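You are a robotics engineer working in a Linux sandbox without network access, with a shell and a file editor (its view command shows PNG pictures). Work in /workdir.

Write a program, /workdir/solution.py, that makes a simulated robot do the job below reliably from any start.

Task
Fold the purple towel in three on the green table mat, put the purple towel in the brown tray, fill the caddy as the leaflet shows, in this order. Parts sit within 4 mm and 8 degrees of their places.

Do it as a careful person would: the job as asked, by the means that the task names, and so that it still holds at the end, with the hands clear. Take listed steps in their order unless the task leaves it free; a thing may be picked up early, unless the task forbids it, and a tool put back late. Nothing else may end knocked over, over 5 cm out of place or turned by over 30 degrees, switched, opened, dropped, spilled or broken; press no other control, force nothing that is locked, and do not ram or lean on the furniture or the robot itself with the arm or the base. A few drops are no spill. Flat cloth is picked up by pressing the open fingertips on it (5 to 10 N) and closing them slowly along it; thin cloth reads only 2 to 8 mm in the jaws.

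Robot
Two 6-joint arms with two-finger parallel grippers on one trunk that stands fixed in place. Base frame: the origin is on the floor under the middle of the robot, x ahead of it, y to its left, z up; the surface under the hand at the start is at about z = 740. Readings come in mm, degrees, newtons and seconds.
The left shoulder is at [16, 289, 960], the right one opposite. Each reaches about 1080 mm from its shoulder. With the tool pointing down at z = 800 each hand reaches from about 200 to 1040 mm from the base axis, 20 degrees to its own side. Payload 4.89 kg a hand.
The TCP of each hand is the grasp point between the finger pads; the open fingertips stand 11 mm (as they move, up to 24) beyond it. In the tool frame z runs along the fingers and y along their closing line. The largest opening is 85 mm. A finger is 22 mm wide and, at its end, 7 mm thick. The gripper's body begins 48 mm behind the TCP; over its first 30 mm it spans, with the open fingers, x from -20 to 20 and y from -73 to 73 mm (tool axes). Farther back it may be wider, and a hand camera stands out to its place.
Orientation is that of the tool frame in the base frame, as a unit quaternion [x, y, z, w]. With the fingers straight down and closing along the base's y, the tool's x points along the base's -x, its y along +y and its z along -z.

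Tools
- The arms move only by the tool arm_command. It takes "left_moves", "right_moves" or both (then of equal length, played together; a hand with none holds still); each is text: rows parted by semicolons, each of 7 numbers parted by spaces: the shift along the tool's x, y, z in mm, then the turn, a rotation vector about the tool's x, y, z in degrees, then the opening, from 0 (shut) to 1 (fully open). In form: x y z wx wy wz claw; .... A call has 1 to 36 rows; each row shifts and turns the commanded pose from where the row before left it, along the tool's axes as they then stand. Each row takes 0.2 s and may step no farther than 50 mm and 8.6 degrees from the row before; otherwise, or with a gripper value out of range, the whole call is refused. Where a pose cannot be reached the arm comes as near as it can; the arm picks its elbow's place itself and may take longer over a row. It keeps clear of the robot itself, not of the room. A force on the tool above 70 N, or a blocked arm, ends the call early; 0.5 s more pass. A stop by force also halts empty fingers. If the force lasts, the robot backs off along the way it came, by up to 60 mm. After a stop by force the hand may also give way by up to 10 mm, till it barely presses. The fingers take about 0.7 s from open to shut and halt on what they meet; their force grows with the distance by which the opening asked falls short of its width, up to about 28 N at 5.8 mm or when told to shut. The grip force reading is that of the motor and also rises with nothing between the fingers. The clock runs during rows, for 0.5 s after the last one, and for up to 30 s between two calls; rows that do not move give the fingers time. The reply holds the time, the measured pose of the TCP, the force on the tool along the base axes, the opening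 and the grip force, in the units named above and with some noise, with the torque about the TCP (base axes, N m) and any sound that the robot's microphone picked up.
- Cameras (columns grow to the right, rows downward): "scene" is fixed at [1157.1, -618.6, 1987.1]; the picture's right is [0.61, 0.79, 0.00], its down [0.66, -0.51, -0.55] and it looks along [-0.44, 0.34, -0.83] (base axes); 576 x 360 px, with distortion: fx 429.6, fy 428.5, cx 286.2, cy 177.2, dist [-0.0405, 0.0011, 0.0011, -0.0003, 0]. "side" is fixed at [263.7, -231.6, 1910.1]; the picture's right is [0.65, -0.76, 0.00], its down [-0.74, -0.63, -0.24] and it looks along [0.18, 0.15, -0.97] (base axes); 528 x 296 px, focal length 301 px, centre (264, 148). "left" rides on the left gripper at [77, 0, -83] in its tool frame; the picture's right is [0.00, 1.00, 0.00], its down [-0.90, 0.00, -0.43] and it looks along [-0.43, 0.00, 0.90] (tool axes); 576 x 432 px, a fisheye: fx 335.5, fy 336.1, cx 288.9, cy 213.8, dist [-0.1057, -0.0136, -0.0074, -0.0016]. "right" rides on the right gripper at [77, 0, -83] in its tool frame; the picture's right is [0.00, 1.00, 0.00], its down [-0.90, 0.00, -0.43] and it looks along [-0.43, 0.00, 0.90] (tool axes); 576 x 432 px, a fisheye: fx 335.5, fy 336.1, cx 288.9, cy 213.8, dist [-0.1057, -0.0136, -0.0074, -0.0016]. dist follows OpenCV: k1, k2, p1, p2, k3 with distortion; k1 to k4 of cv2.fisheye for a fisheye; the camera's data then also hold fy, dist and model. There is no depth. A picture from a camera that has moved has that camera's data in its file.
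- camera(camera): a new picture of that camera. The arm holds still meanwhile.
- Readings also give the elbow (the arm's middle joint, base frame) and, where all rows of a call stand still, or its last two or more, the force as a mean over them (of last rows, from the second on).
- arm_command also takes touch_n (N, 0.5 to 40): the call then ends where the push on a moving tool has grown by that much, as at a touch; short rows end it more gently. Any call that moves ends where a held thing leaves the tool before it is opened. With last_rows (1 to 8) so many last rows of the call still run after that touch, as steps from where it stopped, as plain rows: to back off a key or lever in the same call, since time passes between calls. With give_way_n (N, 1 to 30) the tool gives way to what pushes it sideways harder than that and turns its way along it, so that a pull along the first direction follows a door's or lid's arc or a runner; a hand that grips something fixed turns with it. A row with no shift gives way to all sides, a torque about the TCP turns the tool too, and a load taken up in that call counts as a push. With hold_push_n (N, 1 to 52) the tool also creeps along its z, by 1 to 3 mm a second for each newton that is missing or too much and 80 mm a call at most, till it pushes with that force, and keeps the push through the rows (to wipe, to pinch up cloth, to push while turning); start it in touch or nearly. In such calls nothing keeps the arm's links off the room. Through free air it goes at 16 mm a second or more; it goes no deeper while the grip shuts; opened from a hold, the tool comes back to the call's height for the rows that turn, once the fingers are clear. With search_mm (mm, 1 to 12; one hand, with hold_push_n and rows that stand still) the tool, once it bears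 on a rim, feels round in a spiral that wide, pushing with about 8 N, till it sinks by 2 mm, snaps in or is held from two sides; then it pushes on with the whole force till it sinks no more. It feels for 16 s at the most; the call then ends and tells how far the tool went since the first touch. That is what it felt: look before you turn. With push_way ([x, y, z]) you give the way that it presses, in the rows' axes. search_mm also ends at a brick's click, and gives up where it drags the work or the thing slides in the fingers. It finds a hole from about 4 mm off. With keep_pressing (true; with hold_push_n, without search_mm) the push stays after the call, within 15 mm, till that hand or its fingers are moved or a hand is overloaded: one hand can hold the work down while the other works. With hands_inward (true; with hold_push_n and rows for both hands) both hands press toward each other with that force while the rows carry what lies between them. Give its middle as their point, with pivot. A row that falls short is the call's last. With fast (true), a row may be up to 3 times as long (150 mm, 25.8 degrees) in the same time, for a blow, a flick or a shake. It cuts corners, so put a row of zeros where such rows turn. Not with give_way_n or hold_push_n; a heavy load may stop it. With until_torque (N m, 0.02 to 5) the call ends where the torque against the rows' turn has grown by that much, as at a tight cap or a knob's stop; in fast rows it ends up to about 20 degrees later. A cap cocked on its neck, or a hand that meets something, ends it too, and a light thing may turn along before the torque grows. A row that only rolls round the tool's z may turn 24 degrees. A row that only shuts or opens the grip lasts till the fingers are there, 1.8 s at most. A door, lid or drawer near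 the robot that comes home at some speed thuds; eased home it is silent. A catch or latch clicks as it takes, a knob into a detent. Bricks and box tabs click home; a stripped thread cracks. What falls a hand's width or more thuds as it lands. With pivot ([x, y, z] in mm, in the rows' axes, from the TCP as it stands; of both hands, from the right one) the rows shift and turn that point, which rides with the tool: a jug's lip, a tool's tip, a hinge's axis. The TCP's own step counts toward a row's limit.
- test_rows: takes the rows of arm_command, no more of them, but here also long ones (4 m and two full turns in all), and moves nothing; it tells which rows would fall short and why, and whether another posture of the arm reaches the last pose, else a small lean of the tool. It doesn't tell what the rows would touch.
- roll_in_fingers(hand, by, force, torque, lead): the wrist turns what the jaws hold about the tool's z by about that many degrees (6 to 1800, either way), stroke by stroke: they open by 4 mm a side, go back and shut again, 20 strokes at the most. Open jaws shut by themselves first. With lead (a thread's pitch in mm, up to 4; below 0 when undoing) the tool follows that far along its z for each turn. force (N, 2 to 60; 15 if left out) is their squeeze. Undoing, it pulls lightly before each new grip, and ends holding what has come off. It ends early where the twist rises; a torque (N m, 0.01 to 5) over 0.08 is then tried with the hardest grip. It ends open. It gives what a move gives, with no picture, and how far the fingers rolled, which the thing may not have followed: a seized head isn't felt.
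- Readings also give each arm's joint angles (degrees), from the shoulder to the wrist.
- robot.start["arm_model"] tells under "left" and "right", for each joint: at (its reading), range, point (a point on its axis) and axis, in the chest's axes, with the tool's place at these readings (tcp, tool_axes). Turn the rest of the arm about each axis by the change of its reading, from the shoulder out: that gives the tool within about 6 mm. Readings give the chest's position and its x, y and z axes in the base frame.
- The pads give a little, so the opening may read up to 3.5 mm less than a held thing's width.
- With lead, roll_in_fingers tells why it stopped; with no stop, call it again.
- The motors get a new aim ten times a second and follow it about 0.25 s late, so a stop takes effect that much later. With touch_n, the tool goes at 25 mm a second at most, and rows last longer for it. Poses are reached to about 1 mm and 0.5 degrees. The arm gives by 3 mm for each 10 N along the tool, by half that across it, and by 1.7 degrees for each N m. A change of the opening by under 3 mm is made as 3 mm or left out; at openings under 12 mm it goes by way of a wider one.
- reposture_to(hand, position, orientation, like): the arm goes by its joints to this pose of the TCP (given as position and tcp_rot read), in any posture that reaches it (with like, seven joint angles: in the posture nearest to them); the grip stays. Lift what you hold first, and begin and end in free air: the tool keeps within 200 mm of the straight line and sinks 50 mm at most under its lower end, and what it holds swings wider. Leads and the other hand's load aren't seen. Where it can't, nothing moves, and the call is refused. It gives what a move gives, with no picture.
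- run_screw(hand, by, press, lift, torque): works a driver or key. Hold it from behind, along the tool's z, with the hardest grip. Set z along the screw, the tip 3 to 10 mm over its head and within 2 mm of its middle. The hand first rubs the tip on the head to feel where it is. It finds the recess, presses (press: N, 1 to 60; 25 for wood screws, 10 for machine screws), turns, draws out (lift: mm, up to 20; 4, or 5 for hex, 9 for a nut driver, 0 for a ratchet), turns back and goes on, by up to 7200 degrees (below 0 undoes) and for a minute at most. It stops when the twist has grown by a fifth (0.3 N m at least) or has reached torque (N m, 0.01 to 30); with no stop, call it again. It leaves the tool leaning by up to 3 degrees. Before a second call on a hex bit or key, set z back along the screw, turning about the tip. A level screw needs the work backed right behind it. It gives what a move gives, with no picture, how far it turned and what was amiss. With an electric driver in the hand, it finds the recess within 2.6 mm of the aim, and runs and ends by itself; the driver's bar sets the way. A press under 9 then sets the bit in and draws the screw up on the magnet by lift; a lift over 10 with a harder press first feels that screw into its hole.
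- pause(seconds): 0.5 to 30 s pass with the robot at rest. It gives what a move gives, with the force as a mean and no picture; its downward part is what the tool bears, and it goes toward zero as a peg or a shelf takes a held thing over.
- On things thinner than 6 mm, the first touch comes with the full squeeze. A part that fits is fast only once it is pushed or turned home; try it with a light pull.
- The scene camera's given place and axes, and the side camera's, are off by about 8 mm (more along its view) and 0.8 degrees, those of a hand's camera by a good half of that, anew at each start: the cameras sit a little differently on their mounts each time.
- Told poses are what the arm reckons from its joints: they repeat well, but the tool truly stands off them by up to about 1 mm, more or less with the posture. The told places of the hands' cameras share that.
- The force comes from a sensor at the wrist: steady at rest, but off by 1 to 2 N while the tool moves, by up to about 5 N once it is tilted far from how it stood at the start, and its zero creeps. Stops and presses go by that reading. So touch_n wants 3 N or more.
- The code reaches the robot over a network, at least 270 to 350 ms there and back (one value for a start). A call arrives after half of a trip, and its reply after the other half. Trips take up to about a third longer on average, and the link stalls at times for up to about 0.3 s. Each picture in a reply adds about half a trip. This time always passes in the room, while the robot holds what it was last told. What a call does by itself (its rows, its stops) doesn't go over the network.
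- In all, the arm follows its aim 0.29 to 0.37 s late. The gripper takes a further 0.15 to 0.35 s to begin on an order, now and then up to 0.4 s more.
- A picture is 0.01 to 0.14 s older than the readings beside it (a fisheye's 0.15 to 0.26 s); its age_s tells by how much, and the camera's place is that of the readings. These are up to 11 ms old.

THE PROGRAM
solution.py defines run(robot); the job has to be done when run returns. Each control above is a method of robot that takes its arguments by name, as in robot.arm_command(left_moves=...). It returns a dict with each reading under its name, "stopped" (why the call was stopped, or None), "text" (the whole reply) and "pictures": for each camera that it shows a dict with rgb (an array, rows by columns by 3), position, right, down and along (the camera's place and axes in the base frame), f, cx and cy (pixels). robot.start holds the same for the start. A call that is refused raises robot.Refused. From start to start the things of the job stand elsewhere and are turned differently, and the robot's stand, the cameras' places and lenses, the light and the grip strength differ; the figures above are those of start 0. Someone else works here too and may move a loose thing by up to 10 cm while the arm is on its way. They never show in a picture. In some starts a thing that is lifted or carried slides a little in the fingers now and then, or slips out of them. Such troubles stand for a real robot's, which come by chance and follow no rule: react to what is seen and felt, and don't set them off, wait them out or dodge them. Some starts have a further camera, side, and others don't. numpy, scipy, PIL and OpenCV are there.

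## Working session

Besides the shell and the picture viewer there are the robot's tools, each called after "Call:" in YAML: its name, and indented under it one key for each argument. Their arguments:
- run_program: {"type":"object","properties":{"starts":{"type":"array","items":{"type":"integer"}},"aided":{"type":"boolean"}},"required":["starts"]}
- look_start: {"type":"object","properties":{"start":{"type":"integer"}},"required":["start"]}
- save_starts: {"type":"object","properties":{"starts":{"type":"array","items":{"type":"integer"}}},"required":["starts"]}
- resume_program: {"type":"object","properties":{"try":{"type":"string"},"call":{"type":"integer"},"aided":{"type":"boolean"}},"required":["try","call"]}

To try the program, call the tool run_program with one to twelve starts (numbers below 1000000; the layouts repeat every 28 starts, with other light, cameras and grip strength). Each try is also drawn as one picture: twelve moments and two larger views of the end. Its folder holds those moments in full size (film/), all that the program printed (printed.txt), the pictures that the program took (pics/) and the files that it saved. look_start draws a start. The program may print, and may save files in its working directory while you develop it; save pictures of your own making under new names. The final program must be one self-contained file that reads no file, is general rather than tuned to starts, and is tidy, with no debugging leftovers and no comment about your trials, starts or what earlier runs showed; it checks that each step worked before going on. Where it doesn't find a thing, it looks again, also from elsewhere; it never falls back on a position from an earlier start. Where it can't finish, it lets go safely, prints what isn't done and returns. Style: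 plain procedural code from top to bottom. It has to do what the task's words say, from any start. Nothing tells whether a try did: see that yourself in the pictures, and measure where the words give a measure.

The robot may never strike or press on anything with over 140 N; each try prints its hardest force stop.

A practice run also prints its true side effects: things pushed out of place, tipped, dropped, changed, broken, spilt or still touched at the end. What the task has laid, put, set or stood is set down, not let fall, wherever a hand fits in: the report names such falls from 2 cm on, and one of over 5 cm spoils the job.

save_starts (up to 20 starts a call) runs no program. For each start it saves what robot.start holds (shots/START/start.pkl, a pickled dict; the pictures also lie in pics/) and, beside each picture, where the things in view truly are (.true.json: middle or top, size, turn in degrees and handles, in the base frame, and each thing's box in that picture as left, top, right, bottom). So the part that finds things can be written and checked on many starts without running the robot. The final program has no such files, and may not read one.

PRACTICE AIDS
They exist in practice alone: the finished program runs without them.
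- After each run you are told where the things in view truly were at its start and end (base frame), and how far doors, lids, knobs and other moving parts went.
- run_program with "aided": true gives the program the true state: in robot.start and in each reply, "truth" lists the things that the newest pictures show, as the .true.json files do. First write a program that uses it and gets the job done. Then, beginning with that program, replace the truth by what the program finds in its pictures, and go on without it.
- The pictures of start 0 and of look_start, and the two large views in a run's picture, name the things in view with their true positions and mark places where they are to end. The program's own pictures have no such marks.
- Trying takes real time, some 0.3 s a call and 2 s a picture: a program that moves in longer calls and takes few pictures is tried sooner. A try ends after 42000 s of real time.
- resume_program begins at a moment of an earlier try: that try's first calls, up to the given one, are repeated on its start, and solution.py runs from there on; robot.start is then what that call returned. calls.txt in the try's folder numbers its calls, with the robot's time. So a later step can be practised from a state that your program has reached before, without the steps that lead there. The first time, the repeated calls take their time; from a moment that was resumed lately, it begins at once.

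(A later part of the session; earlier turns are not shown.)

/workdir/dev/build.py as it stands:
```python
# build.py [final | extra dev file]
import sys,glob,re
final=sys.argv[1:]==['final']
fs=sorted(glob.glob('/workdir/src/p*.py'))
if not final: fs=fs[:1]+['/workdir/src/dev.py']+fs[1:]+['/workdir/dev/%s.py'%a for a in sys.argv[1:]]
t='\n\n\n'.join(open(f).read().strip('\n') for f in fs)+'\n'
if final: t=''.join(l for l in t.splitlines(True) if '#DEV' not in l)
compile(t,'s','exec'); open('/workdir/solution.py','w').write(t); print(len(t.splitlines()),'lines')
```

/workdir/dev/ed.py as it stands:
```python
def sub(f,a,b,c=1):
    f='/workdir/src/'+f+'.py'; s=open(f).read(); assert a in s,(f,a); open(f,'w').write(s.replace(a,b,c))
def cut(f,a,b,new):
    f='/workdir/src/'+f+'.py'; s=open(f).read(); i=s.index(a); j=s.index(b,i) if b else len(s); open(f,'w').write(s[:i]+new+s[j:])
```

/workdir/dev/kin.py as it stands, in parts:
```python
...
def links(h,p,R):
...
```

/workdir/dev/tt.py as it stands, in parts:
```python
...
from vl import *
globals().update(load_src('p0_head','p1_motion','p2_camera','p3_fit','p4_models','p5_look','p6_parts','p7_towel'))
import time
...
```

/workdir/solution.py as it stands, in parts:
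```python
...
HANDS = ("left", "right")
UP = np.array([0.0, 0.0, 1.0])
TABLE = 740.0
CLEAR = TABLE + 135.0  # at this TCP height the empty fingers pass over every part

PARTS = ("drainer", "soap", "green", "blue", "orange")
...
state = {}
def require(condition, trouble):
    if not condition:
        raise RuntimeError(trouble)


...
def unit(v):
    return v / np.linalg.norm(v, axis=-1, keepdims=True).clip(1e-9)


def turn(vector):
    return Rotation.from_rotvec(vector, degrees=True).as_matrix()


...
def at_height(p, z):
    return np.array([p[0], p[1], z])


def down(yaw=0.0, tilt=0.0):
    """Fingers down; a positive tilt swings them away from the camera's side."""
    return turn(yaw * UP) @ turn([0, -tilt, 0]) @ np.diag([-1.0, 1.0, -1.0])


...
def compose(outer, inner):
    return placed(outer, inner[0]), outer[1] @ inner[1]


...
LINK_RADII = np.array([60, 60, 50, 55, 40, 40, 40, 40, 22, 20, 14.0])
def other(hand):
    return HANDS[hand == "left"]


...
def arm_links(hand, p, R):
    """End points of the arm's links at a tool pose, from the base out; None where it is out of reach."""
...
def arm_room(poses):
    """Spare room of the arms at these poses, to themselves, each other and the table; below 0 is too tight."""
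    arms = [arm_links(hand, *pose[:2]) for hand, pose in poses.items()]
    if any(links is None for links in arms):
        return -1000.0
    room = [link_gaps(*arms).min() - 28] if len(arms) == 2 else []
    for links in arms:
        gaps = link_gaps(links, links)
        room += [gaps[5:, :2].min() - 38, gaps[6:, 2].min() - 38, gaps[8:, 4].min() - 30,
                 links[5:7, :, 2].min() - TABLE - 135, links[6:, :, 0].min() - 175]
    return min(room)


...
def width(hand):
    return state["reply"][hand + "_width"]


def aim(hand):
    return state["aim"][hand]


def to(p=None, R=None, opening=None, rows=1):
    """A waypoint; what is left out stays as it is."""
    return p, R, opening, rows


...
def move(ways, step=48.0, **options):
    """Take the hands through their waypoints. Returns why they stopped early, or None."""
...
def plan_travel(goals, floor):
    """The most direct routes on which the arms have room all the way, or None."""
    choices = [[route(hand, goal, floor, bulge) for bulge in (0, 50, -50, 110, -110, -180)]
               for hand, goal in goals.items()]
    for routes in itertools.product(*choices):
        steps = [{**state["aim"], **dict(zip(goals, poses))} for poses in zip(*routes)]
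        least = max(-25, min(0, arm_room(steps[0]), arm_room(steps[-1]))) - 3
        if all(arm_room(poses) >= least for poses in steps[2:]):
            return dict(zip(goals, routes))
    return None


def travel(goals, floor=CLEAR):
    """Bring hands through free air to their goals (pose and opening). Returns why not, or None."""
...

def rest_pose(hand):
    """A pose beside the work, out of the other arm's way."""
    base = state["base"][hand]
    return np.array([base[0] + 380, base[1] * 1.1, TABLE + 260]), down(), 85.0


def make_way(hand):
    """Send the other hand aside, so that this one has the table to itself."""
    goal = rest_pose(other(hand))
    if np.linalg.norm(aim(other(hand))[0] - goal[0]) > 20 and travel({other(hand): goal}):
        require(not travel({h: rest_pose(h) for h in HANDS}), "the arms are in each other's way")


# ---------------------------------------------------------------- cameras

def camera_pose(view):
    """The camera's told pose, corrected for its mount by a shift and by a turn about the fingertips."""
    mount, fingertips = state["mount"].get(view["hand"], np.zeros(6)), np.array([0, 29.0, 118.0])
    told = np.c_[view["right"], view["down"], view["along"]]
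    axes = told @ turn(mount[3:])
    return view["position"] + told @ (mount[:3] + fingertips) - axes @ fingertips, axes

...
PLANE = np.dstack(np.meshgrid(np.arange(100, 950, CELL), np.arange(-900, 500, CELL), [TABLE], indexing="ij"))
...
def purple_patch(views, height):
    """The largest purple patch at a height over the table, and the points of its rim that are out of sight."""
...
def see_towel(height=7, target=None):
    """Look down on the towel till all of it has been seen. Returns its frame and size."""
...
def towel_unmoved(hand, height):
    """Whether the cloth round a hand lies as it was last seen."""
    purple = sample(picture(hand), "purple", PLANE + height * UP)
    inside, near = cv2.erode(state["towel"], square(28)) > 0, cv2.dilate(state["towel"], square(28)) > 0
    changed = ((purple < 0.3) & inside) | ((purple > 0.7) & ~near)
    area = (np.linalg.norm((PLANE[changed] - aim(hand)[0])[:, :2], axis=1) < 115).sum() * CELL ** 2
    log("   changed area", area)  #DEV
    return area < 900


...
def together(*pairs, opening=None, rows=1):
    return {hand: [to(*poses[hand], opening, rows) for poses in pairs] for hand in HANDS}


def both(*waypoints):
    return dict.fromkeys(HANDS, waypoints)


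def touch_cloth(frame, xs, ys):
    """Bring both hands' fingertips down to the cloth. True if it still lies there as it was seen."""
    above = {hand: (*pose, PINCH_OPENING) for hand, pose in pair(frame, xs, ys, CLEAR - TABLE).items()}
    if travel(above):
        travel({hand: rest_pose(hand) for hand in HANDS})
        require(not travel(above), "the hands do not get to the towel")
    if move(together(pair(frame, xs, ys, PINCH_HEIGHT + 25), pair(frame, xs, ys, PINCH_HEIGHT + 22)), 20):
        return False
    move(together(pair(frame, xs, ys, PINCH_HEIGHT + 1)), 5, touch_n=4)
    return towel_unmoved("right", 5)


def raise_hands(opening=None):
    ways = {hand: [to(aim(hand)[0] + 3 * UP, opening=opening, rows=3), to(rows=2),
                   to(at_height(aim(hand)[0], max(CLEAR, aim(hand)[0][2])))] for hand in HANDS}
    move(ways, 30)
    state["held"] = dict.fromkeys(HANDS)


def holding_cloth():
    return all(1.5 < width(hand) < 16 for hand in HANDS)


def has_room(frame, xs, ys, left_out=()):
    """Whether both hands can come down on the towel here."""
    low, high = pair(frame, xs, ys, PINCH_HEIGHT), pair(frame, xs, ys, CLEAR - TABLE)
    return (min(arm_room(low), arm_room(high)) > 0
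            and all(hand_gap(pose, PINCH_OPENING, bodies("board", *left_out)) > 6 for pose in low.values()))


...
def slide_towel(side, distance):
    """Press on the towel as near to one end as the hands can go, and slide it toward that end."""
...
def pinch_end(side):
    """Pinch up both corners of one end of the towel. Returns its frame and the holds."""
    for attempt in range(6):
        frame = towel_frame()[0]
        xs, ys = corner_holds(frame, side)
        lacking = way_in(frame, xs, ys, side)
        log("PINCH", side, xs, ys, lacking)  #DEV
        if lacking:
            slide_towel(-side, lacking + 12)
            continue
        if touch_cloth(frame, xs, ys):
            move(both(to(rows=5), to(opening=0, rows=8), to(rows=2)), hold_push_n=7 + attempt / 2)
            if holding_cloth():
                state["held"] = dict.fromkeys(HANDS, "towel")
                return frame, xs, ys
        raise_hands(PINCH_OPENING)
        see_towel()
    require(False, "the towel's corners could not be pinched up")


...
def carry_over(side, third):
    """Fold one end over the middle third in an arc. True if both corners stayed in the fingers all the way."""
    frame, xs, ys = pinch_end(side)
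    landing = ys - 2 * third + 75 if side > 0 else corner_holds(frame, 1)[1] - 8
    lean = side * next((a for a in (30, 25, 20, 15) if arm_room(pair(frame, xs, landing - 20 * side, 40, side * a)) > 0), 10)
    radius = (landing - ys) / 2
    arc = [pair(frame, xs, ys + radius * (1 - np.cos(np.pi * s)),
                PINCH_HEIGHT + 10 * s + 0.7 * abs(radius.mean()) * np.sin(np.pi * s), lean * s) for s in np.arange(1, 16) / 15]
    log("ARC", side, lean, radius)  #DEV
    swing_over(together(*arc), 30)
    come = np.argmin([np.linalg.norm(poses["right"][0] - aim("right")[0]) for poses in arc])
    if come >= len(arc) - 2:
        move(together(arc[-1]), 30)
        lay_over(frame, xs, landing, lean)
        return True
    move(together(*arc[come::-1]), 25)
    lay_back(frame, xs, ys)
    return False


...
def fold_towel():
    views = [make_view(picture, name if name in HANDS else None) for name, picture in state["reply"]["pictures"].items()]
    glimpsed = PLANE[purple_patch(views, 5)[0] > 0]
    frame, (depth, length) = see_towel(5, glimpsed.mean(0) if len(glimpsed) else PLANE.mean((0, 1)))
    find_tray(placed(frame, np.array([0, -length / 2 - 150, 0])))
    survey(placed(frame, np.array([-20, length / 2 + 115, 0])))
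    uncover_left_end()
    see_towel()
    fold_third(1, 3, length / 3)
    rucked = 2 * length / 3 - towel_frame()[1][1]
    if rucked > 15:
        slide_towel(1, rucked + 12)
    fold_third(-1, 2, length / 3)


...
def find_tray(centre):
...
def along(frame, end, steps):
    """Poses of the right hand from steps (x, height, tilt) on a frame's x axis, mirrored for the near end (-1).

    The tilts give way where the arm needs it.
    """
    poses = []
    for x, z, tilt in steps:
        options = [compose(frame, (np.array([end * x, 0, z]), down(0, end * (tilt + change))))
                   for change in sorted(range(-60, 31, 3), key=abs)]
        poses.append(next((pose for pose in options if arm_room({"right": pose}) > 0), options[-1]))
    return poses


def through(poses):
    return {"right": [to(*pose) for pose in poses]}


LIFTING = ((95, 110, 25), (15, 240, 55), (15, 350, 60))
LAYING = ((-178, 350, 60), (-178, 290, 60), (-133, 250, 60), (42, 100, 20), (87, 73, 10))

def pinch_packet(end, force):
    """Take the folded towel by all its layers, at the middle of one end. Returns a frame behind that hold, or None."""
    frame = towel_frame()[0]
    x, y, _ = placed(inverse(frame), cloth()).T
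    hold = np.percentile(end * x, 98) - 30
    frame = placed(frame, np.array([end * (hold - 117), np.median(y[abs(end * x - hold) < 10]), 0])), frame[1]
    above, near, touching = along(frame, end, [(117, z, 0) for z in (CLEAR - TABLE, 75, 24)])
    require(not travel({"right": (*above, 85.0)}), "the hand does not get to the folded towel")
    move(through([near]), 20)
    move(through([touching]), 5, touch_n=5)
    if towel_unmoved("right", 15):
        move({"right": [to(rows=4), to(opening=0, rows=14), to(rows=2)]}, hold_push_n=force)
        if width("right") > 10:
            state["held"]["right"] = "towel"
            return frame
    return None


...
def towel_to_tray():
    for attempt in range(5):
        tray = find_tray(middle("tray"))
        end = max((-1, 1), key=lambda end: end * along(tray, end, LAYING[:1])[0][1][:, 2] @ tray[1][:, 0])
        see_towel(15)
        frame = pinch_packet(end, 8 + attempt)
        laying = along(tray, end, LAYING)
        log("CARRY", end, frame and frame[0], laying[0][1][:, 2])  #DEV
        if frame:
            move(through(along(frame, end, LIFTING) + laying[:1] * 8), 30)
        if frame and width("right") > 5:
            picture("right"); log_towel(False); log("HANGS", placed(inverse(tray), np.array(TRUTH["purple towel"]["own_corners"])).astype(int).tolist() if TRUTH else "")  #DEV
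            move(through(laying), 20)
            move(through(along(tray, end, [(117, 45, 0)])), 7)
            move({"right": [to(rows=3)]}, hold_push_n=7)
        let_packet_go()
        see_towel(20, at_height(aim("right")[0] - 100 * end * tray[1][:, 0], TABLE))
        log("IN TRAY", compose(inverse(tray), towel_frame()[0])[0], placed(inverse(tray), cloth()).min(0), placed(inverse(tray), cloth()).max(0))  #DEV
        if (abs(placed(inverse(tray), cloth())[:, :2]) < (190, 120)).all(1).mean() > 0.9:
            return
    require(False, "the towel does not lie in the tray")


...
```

View /tmp/m.png

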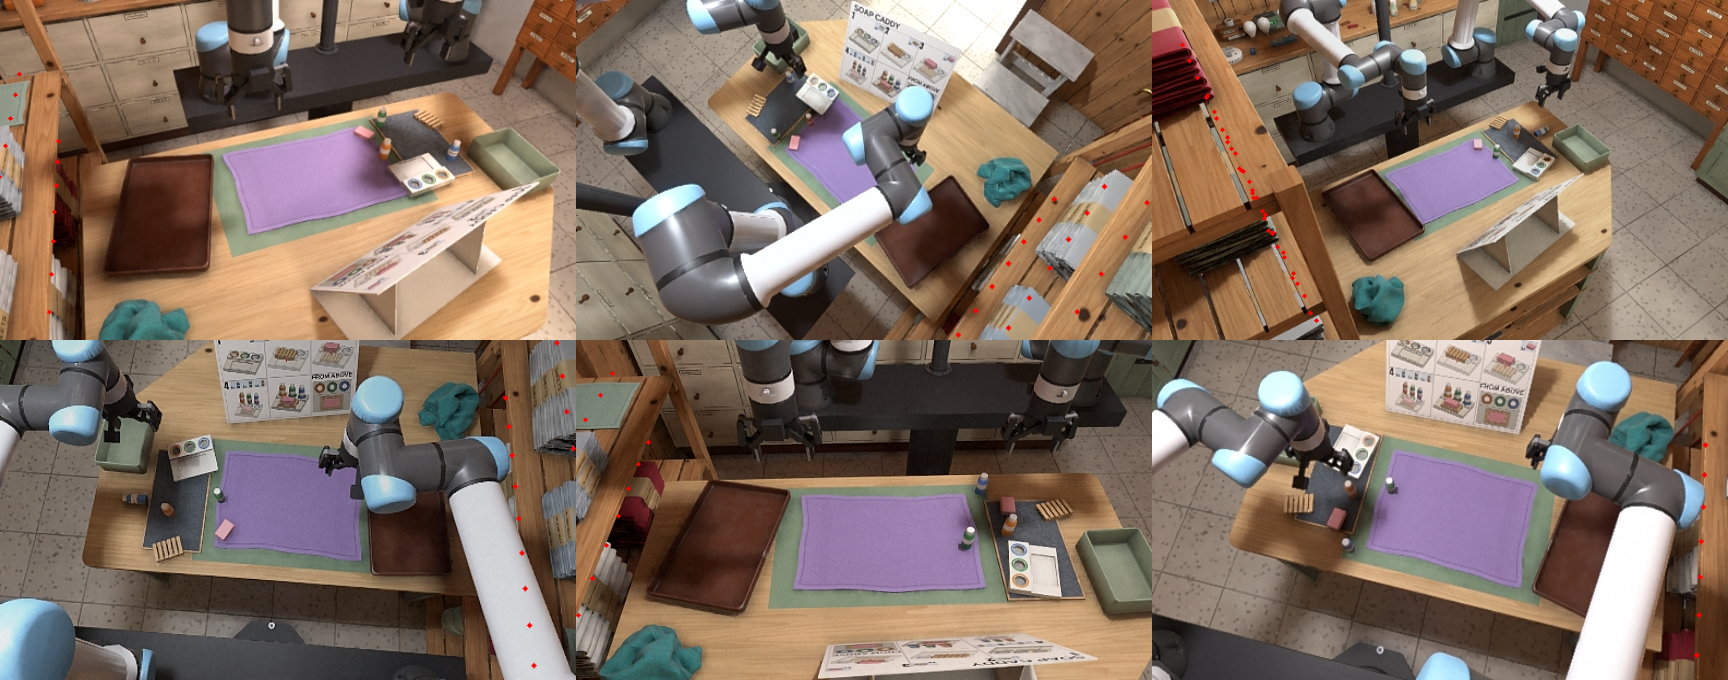

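```bash
cd /workdir && python3 - <<'EOF'
import sys; sys.path.insert(0,'dev')
from ed import *
sub('p0_head','''TABLE = 740.0
''','''TABLE = 740.0
TABLE_END = 600.0  # to the right of the mat's middle; a shelf stands beyond it
''')
sub('p1_motion','''to themselves, each other and the table; below 0 is too tight."""''','''to themselves, each other and the furniture; below 0 is too tight."""''')
sub('p1_motion','''links[6:, :, 0].min() - 175]
    return min(room)
''','''links[6:, :, 0].min() - 175,
                 (links[2:, :, 1].min(1) - LINK_RADII[2:]).min() - state["table end"]]
    return min(room)


def within_reach(hand, p, R):
    """The pose with the tool's top leant toward the arm's base, as far as it takes to get there."""
    axis = unit(np.cross(UP, state["base"][hand] - p))
    leant = ((p, turn(angle * axis) @ R) for angle in range(0, 45, 3))
    return next((pose for pose in leant if arm_links(hand, *pose) is not None), (p, R))
''')
sub('p1_motion','''        least = max(-25, min(0, arm_room(steps[0]), arm_room(steps[-1]))) - 3
        if all(arm_room(poses) >= least for poses in steps[2:]):''','''        first, last = min(0, arm_room(steps[0])), max(-15, min(0, arm_room(steps[-1])))
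        if all(arm_room(poses) >= min(last, first * (i < 12)) - 3 for i, poses in enumerate(steps)):''')
cut('p1_motion','def rest_pose',None,'''def rest_pose(hand):
    """A pose beside the work, out of the other arm's way."""
    base = state["base"][hand]
    return np.array([base[0] + 380, max(base[1] * 1.1, state["table end"] + 205), TABLE + 260]), down(), 85.0


def rest_both():
    """Bring both hands to their rest poses, together or in turn. True if they got there."""
    goals = {hand: rest_pose(hand) for hand in HANDS}
    if travel(goals):
        for hand in HANDS + HANDS[:1]:
            travel({hand: goals[hand]})
    return all(np.linalg.norm(aim(hand)[0] - goals[hand][0]) < 20 for hand in HANDS)


def make_way(hand):
    """Send the other hand aside, so that this one has the table to itself."""
    goal = rest_pose(other(hand))
    if np.linalg.norm(aim(other(hand))[0] - goal[0]) > 20 and travel({other(hand): goal}):
        require(rest_both(), "the arms are in each other's way")
''')
sub('p7_towel','''        travel({hand: rest_pose(hand) for hand in HANDS})
        require(not travel(above), "the hands''','''        require(rest_both() and not travel(above), "the hands''')
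sub('p8_run','travel({hand: rest_pose(hand) for hand in HANDS})','rest_both()')
sub('p7_towel','[to(*poses[hand], opening, rows) for','[to(*within_reach(hand, *poses[hand]), opening, rows) for')
cut('p7_towel','def raise_hands','def holding_cloth','''def raise_hands(opening=None):
    move({hand: [to(p + 3 * UP, opening=opening, rows=3), to(rows=2), to(*within_reach(hand, at_height(p, CLEAR), R))]
          for hand, (p, R, _) in state["aim"].items()}, 30)
    state["held"] = dict.fromkeys(HANDS)


''')
sub('p7_towel','return area < 900','return area < 1300')
sub('p7_towel','''            move(both(to(rows=5), to(opening=0, rows=8), to(rows=2)), hold_push_n=7 + attempt / 2)
            if holding_cloth():''','''            stopped = move(both(to(rows=5), to(opening=0, rows=8), to(rows=2)), hold_push_n=7 + attempt / 2)
            if not stopped and all(2.2 < width(hand) < 16 for hand in HANDS):''')
cut('p7_towel','def holding_cloth','def has_room','')
sub('p7_towel','ys - 2 * third + 75','ys - 2 * third + 100')
sub('p7_towel','''    if rucked > 15:
        slide_towel(1, rucked + 12)''','''    if rucked > 22:
        slide_towel(1, rucked + 12)''')
cut('p7_towel','LIFTING =','def pinch_packet','''LIFTING = ((95, 110, 25), (15, 240, 55), (15, 325, 60))
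LAYING = ((-130, 325, 60), (-130, 275, 60), (-95, 235, 55), (42, 100, 20), (87, 73, 10))


''')
cut('p7_towel','''    The tilts give way''','def through','''    The tool tilts less, or leans to the left, where the arm needs it.
    """
    changes = sorted(itertools.product(range(-60, 31, 3), range(0, 31, 3)), key=lambda c: abs(c[0]) + 2 * c[1])
    poses = []
    for x, z, tilt in steps:
        options = (compose(frame, (np.array([end * x, 0, z]), turn([-lean, 0, 0]) @ down(0, end * (tilt + change))))
                   for change, lean in changes)
        poses.append(next((pose for pose in options if arm_room({"right": pose}) > 3), None))
    return poses


''')
sub('p7_towel','''def through(poses):
''','''def through(poses):
    require(all(poses), "the arm has no room to move the folded towel")
''')
sub('p7_towel','''        end = max((-1, 1), key=lambda end: end * along(tray, end, LAYING[:1])[0][1][:, 2] @ tray[1][:, 0])
''','''        end = 1 if np.hypot(*(tray[0] - state["base"]["right"])[:2]) > 535 else -1
''')
sub('p7_towel','''    above, near, touching = along(frame, end, [(117, z, 0) for z in (CLEAR - TABLE, 75, 24)])
    require(not travel(''','''    above, near, touching = along(frame, end, [(117, z, 0) for z in (CLEAR - TABLE, 75, 24)])
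    require(above and not travel(''')
cut('p7_towel','''    glimpsed = PLANE''','''    find_tray(placed''','''    glimpsed = PLANE[purple_patch(views, 5)[0] > 0]
    centre = glimpsed.mean(0) if len(glimpsed) else PLANE.mean((0, 1))
    state["table end"] = centre[1] - TABLE_END
    frame, (depth, length) = see_towel(5, centre)
    state["table end"] = frame[0][1] - TABLE_END
''')
sub('p8_run','''    state["held"] = dict''','''    state["table end"] = -np.inf
    state["held"] = dict''')
EOF
cat > /tmp/r4.py <<'EOF'
import sys,json,glob; sys.path.insert(0,'/workdir')
from solution import *
state['base']={'left':np.array([60,420,960.]),'right':np.array([60,-420,960.])}
for s in range(28):
    T={}
    for f in glob.glob('shots/%d/pics/*.true.json'%s):
        j=json.load(open(f))
        for t in (j if isinstance(j,list) else j['things']): T[t['name']]=t
    if 'brown tray' not in T: continue
    t=T['brown tray']; fr=(at_height(t['centre'],740),turn((t['yaw']+90)*UP)); m=np.array(T['green table mat']['top']); state['table end']=m[1]-600
    out=[]
    for e in (-1,1):
        P=along(fr,e,LAYING+((117,45,0),))
        out.append(' '.join('%d/%d'%(round(np.degrees(np.arcsin(e*p[1][:,2]@fr[1][:,0]))),round(-np.degrees(np.arcsin(p[1][2,1])))) if p else '--' for p in P))
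    print(s,int(np.hypot(*(fr[0]-state['base']['right'])[:2])),*out,sep=' | ')
EOF
python3 dev/build.py; python3 /tmp/r4.py
```

```text
1508 lines
0 | 446 | 60/0 60/0 55/0 20/0 10/0 0/0 | 42/0 42/0 55/0 20/0 10/0 0/0
1 | 590 | 24/0 30/0 43/0 20/0 10/0 0/0 | 60/0 60/0 55/0 20/0 10/0 0/0
2 | 556 | 36/0 42/0 55/0 20/0 10/0 0/0 | 60/0 60/0 55/0 20/0 10/0 0/0
3 | 483 | 57/0 60/0 55/0 20/0 10/0 0/0 | 45/0 45/0 55/0 20/0 10/0 0/0
4 | 417 | 60/0 60/0 55/0 20/0 10/0 0/0 | 30/0 30/0 40/0 20/0 10/0 0/0
5 | 377 | 60/0 60/0 55/0 20/0 10/0 0/0 | 6/0 6/0 28/0 20/0 10/0 0/0
6 | 575 | 27/0 33/0 40/0 20/0 10/0 0/0 | 60/0 60/0 55/0 20/0 10/0 0/0
7 | 508 | 45/0 48/0 55/0 20/0 10/0 0/0 | 57/0 54/0 52/0 20/0 10/0 0/0
8 | 508 | 45/0 51/0 55/0 20/0 10/0 0/0 | 54/0 48/0 49/0 20/0 10/0 0/0
9 | 500 | 54/0 60/0 55/0 20/0 10/0 0/0 | 48/0 48/0 55/0 20/0 10/0 0/0
10 | 533 | 42/0 48/0 55/0 20/0 10/0 0/0 | 60/0 60/0 55/0 20/0 10/0 0/0
11 | 511 | 51/0 57/0 55/0 20/0 10/0 0/0 | 60/0 60/0 55/0 20/0 10/0 0/0
12 | 504 | 45/0 54/0 55/0 20/0 10/0 0/0 | 54/0 54/0 49/0 20/0 10/0 0/0
13 | 480 | 57/0 60/0 55/0 20/0 10/0 0/0 | 51/0 51/0 55/0 20/0 10/0 0/0
14 | 387 | 60/0 60/0 55/0 20/0 10/0 0/0 | 24/0 24/0 34/0 20/0 10/0 0/0
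15 | 360 | 60/0 60/0 55/0 20/0 10/0 6/0 | 12/0 12/0 28/0 20/0 10/0 0/0
16 | 488 | 51/0 57/0 55/0 20/0 10/0 0/0 | 45/0 45/0 46/0 20/0 10/0 0/0
17 | 492 | 48/0 57/0 55/0 20/0 10/0 0/0 | 45/0 45/0 46/0 20/0 10/0 0/0
18 | 403 | 60/0 60/0 55/0 20/0 10/0 0/0 | 33/0 33/0 43/0 20/0 10/0 0/0
20 | 503 | 48/0 57/0 55/0 20/0 10/0 0/0 | 54/0 54/0 52/0 20/0 10/0 0/0
21 | 526 | 48/0 54/0 55/0 20/0 10/0 0/0 | 60/0 60/0 55/0 20/0 10/0 0/0
22 | 497 | 42/0 51/3 55/3 20/0 10/0 0/0 | 48/0 48/0 46/0 20/0 10/0 0/0
23 | 508 | 45/0 51/0 55/0 20/0 10/0 0/0 | 51/0 48/0 49/0 20/0 10/0 0/0
24 | 507 | 45/0 54/0 55/0 20/0 10/0 0/0 | 60/0 57/0 52/0 20/0 10/0 0/0
25 | 357 | 60/0 60/0 55/0 20/0 10/0 6/0 | 3/0 3/0 22/0 20/0 10/0 0/0
26 | 468 | 45/0 45/0 49/0 20/0 10/0 0/0 | 36/0 36/0 46/0 20/0 10/0 0/0
27 | 345 | 60/0 60/0 55/0 20/0 10/0 9/0 | 6/0 6/0 13/0 20/0 10/0 0/0
```

```bash
cd /workdir && wc -l src/*.py && cat src/p0_head.py src/p1_motion.py
```

```text
   48 src/dev.py
   86 src/p0_head.py
  233 src/p1_motion.py
   82 src/p2_camera.py
   71 src/p3_fit.py
  158 src/p4_models.py
   85 src/p5_look.py
  353 src/p6_parts.py
  344 src/p7_towel.py
   32 src/p8_run.py
 1492 total
"""Fold the towel in three, lay it in the tray, then fill the soap caddy.

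Lengths are in mm and angles in degrees. A pose is a pair (position, rotation matrix) in the base frame.
"""
import itertools

import cv2
import numpy as np
from scipy.optimize import least_squares
from scipy.spatial import ConvexHull, cKDTree
from scipy.spatial.transform import Rotation

HANDS = ("left", "right")
UP = np.array([0.0, 0.0, 1.0])
TABLE = 740.0
TABLE_END = 600.0  # to the right of the mat's middle; a shelf stands beyond it
CLEAR = TABLE + 135.0  # at this TCP height the empty fingers pass over every part

PARTS = ("drainer", "soap", "green", "blue", "orange")
TITLES = {colour: colour + " bottle" for colour in PARTS[2:]}

state = {}


def require(condition, trouble):
    if not condition:
        raise RuntimeError(trouble)


# ---------------------------------------------------------------- geometry

def unit(v):
    return v / np.linalg.norm(v, axis=-1, keepdims=True).clip(1e-9)


def turn(vector):
    return Rotation.from_rotvec(vector, degrees=True).as_matrix()


def turn_vector(R):
    return Rotation.from_matrix(R).as_rotvec(degrees=True)


def heading(v):
    return np.degrees(np.arctan2(v[1], v[0]))


def angle_between(a, b):
    return np.degrees(np.arccos(np.clip(a @ b, -1, 1)))


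def swing(a, b):
    """The shortest turn that takes direction a to direction b, as a rotation vector."""
    return unit(np.cross(a, b)) * angle_between(a, b)


def at_height(p, z):
    return np.array([p[0], p[1], z])


def down(yaw=0.0, tilt=0.0):
    """Fingers down; a positive tilt swings them away from the camera's side."""
    return turn(yaw * UP) @ turn([0, -tilt, 0]) @ np.diag([-1.0, 1.0, -1.0])


def grid(xs, ys, zs):
    return np.array(list(itertools.product(xs, ys, zs)), float)


def circle(radius, z=0.0, count=36):
    a = np.arange(count) * 2 * np.pi / count
    return np.c_[radius * np.cos(a), radius * np.sin(a), np.full(count, z)]


def placed(pose, points):
    return pose[0] + points @ pose[1].T


def compose(outer, inner):
    return placed(outer, inner[0]), outer[1] @ inner[1]


def inverse(pose):
    return -pose[0] @ pose[1], pose[1].T


# ---------------------------------------------------------------- the arms' shape and reach

UPPER_ARM, FOREARM, WRIST_ASIDE, WRIST, TOOL = 425.0, 392.0, 134.0, 100.0, 242.0
LINK_RADII = np.array([60, 60, 50, 55, 40, 40, 40, 40, 22, 20, 14.0])


def other(hand):
    return HANDS[hand == "left"]


def tip_reach(opening):
    """How far the fingertips stand beyond the TCP."""
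    return np.sqrt(57.15 ** 2 - (opening / 2 - 5.5) ** 2) - 33.15


def gripper_boxes(opening):
    """Boxes (low corner, high corner) round the fingers, knuckles, body and camera, in the tool frame."""
    tip, w = tip_reach(opening), opening / 2
    finger = [((-11, w, tip - 16), (11, w + 8, tip)), ((-11, w, tip - 42), (11, w + 14, tip - 16)),
              ((-19, w, tip - 80), (19, w + 31, tip - 42))]
    mirrored = [((a[0], -b[1], a[2]), (b[0], -a[1], b[2])) for a, b in finger]
    body = [((-20, -45, -80), (20, 45, -48)), ((-20, -70, -115), (20, 70, -66)),
            ((-40, -42, -200), (40, 42, -78)), ((40, -20, -125), (100, 20, -76))]
    return np.array(finger + mirrored + body)


def arm_links(hand, p, R):
    """End points of the arm's links at a tool pose, from the base out; None where it is out of reach."""
    base, side = state["base"][hand], 1 if hand == "right" else -1
    x, y, z = R.T
    joint = p - TOOL * z
    away = np.hypot(*(joint - base)[:2])
    if away < 190:
        return None
    bearing = np.radians(heading(joint - base)) - side * np.arcsin(WRIST_ASIDE / away)
    out = np.array([np.cos(bearing), np.sin(bearing), 0])
    aside = side * np.array([-out[1], out[0], 0])
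    axis = side * unit(np.cross(z, aside))
    wrist = joint - WRIST * axis - WRIST_ASIDE * aside
    span = np.linalg.norm(wrist - base)
    if not 125 < span < UPPER_ARM + FOREARM - 10 or abs(z @ aside) > 0.93 or angle_between(axis, -x) > 166:
        return None
    rise = np.arctan2((wrist - base)[2], (wrist - base) @ out)
    rise += np.arccos((UPPER_ARM ** 2 + span ** 2 - FOREARM ** 2) / (2 * UPPER_ARM * span))
    elbow = base + UPPER_ARM * (out * np.cos(rise) + UP * np.sin(rise))
    return np.array([(base - 200 * UP, base + 20 * UP), (base + 38 * aside, base + 145 * aside),
                     (base + 138 * aside, elbow + 138 * aside), (elbow + 27 * aside, elbow + 147 * aside),
                     (elbow + 7 * aside, wrist + 7 * aside), (wrist - 13 * aside, wrist + 127 * aside),
                     (joint - 110 * axis, joint + 10 * axis), (joint - 20 * z, p - 110 * z),
                     (p - 63 * z - 50 * y, p - 63 * z + 50 * y), (p - 110 * z + 40 * x, p - 88 * z + 80 * x),
                     (p - 45 * y, p + 45 * y)])


def link_gaps(first, second):
    """The gap between every link of one arm and every link of another."""
    along = np.linspace(0, 1, 15)[:, None, None]
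    offset = (first[:, 0] + along * (first[:, 1] - first[:, 0]))[:, :, None] - second[:, 0]
    way = second[:, 1] - second[:, 0]
    share = ((offset * way).sum(-1) / (way * way).sum(-1)).clip(0, 1)
    return np.linalg.norm(offset - share[..., None] * way, axis=-1).min(0) - LINK_RADII[:, None] - LINK_RADII


def arm_room(poses):
    """Spare room of the arms at these poses, to themselves, each other and the furniture; below 0 is too tight."""
    arms = [arm_links(hand, *pose[:2]) for hand, pose in poses.items()]
    if any(links is None for links in arms):
        return -1000.0
    room = [link_gaps(*arms).min() - 28] if len(arms) == 2 else []
    for links in arms:
        gaps = link_gaps(links, links)
        room += [gaps[5:, :2].min() - 38, gaps[6:, 2].min() - 38, gaps[8:, 4].min() - 30,
                 links[5:7, :, 2].min() - TABLE - 135, links[6:, :, 0].min() - 175,
                 (links[2:, :, 1].min(1) - LINK_RADII[2:]).min() - state["table end"]]
    return min(room)


def within_reach(hand, p, R):
    """The pose with the tool's top leant toward the arm's base, as far as it takes to get there."""
    axis = unit(np.cross(UP, state["base"][hand] - p))
    leant = ((p, turn(angle * axis) @ R) for angle in range(0, 45, 3))
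    return next((pose for pose in leant if arm_links(hand, *pose) is not None), (p, R))


# ---------------------------------------------------------------- moving

def measured(hand):
    reply = state["reply"]
    return np.array(reply[hand + "_position"], float), Rotation.from_quat(reply[hand + "_tcp_rot"]).as_matrix()


def width(hand):
    return state["reply"][hand + "_width"]


def aim(hand):
    return state["aim"][hand]


def to(p=None, R=None, opening=None, rows=1):
    """A waypoint; what is left out stays as it is."""
    return p, R, opening, rows


def settle(hands=HANDS):
    """Let the arms come to rest and take up the commanded poses from the readings."""
    state["reply"] = state["robot"].pause(seconds=0.5)
    for hand in hands:
        p, R = measured(hand)
        push = -R[:, 2] @ np.array(state["reply"][hand + "_wrist_force"])
        state["aim"][hand] = (p + 0.3 * push * R[:, 2] * (push > 2), R, aim(hand)[2])


def interpolate(ways, step):
    """Cut the hands' waypoints into rows that are played together."""
    paths = {hand: [aim(hand)] for hand in ways}
    for leg in zip(*ways.values()):
        count, changes = 1, {}
        for hand, (p, R, opening, rows) in zip(ways, leg):
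            p0, R0, opening0 = paths[hand][-1]
            changes[hand] = (np.zeros(3) if p is None else p - p0,
                             np.zeros(3) if R is None else turn_vector(R0.T @ R),
                             0 if opening is None else opening - opening0)
            sizes = np.linalg.norm(changes[hand][0]) / step, np.linalg.norm(changes[hand][1]) / 8.4
            count = max(count, rows, int(np.ceil(max(sizes))))
        for hand, (shift, twist, spread) in changes.items():
            p0, R0, opening0 = paths[hand][-1]
            paths[hand] += [(p0 + s * shift, R0 @ turn(s * twist), opening0 + s * spread)
                            for s in np.arange(1, count + 1) / count]
    return paths


def row_text(path):
    rows = [(*R0.T @ (p - p0), *turn_vector(R0.T @ R), np.clip(opening / 85, 0, 1))
            for (p0, R0, _), (p, R, opening) in zip(path, path[1:])]
    return ";".join(" ".join(f"{value:.4f}" for value in row) for row in rows)


def move(ways, step=48.0, **options):
    """Take the hands through their waypoints. Returns why they stopped early, or None."""
    paths = interpolate(ways, step)
    for first in range(0, len(next(iter(paths.values()))) - 1, 36):
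        pieces = {hand: path[first:first + 37] for hand, path in paths.items()}
        reply = state["robot"].arm_command(**{h + "_moves": row_text(piece) for h, piece in pieces.items()}, **options)
        state["reply"] = reply
        state["aim"].update({hand: piece[-1] for hand, piece in pieces.items()})
        why = reply["stopped"] or ("out of reach" if "out of reach" in reply["text"] else None)
        log_move(pieces, options, why)  #DEV
        astray = any(np.linalg.norm(measured(hand)[0] - aim(hand)[0]) > 7 for hand in ways)
        if why or astray or "hold_push_n" in options:
            settle(ways)
        if why:
            return why
    return None


def route(hand, goal, floor, bulge):
    """Poses from the hand's place to a goal: up, round the arm's base the way the wrist allows, and down."""
    base, ends = state["base"][hand], []
    for p, R in (aim(hand)[:2], goal[:2]):
        lean, bearing = swing(-UP, R[:, 2]), heading(p - base)
        wrist = heading(p - TOOL * R[:, 2] - base) + (15 if hand == "left" else -15)
        yaw = (heading(turn(-lean) @ -R[:, 0]) - wrist + 180) % 360 - 180 + wrist
        ends.append(np.r_[np.hypot(*(p - base)[:2]), bearing, max(p[2], floor), yaw, lean])
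    poses = []
    for s in np.linspace(0, 1, 25):
        away, bearing, z, yaw, *lean = ends[0] + s * (ends[1] - ends[0])
        hump = np.sin(np.pi * s)
        p = base + turn(bearing * UP)[:, 0] * (away + bulge * hump)
        poses.append((at_height(p, z), turn(np.array(lean) * (1 - hump * min(1, abs(bulge) / 120))) @ down(yaw)))
    return poses


def thin_out(routes):
    """As few waypoints along the routes as keep each step within one row."""
    count = 1
    for poses in routes.values():
        pairs = list(zip(poses, poses[1:]))
        far = max(np.linalg.norm(b[0] - a[0]) for a, b in pairs) / 47
        wide = max(np.linalg.norm(turn_vector(a[1].T @ b[1])) for a, b in pairs) / 8.2
        count = max(count, int(np.ceil(max(far, wide) * len(pairs))))
    ways = {hand: [] for hand in routes}
    for hand, poses in routes.items():
        for place in np.arange(count + 1) / count * (len(poses) - 1):
            i = min(int(place), len(poses) - 2)
            (p0, R0), (p1, R1), s = poses[i], poses[i + 1], place - i
            ways[hand].append((p0 + s * (p1 - p0), R0 @ turn(s * turn_vector(R0.T @ R1))))
    return ways


def plan_travel(goals, floor):
    """The most direct routes on which the arms have room all the way, or None."""
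    choices = [[route(hand, goal, floor, bulge) for bulge in (0, 50, -50, 110, -110, -180)]
               for hand, goal in goals.items()]
    for routes in itertools.product(*choices):
        steps = [{**state["aim"], **dict(zip(goals, poses))} for poses in zip(*routes)]
        first, last = min(0, arm_room(steps[0])), max(-15, min(0, arm_room(steps[-1])))
        if all(arm_room(poses) >= min(last, first * (i < 12)) - 3 for i, poses in enumerate(steps)):
            return dict(zip(goals, routes))
    return None


def travel(goals, floor=CLEAR):
    """Bring hands through free air to their goals (pose and opening). Returns why not, or None."""
    planned = plan_travel(goals, floor)
    if planned is None:
        log("NO WAY", {h: (g[0], g[1][:, 2], aim(h)[0]) for h, g in goals.items()})  #DEV
        return "no clear way"
    rises = any(aim(hand)[0][2] < floor - 1 for hand in goals)
    ways = {hand: [to(*poses[0])] * rises + [to(p, R, goals[hand][2]) for p, R in poses[1:]]
            + [to(*goals[hand][:3])] for hand, poses in thin_out(planned).items()}
    return move(ways)


def rest_pose(hand):
    """A pose beside the work, out of the other arm's way."""
    base = state["base"][hand]
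    return np.array([base[0] + 380, max(base[1] * 1.1, state["table end"] + 205), TABLE + 260]), down(), 85.0


def rest_both():
    """Bring both hands to their rest poses, together or in turn. True if they got there."""
    goals = {hand: rest_pose(hand) for hand in HANDS}
    if travel(goals):
        for hand in HANDS + HANDS[:1]:
            travel({hand: goals[hand]})
    return all(np.linalg.norm(aim(hand)[0] - goals[hand][0]) < 20 for hand in HANDS)


def make_way(hand):
    """Send the other hand aside, so that this one has the table to itself."""
    goal = rest_pose(other(hand))
    if np.linalg.norm(aim(other(hand))[0] - goal[0]) > 20 and travel({other(hand): goal}):
        require(rest_both(), "the arms are in each other's way")
```

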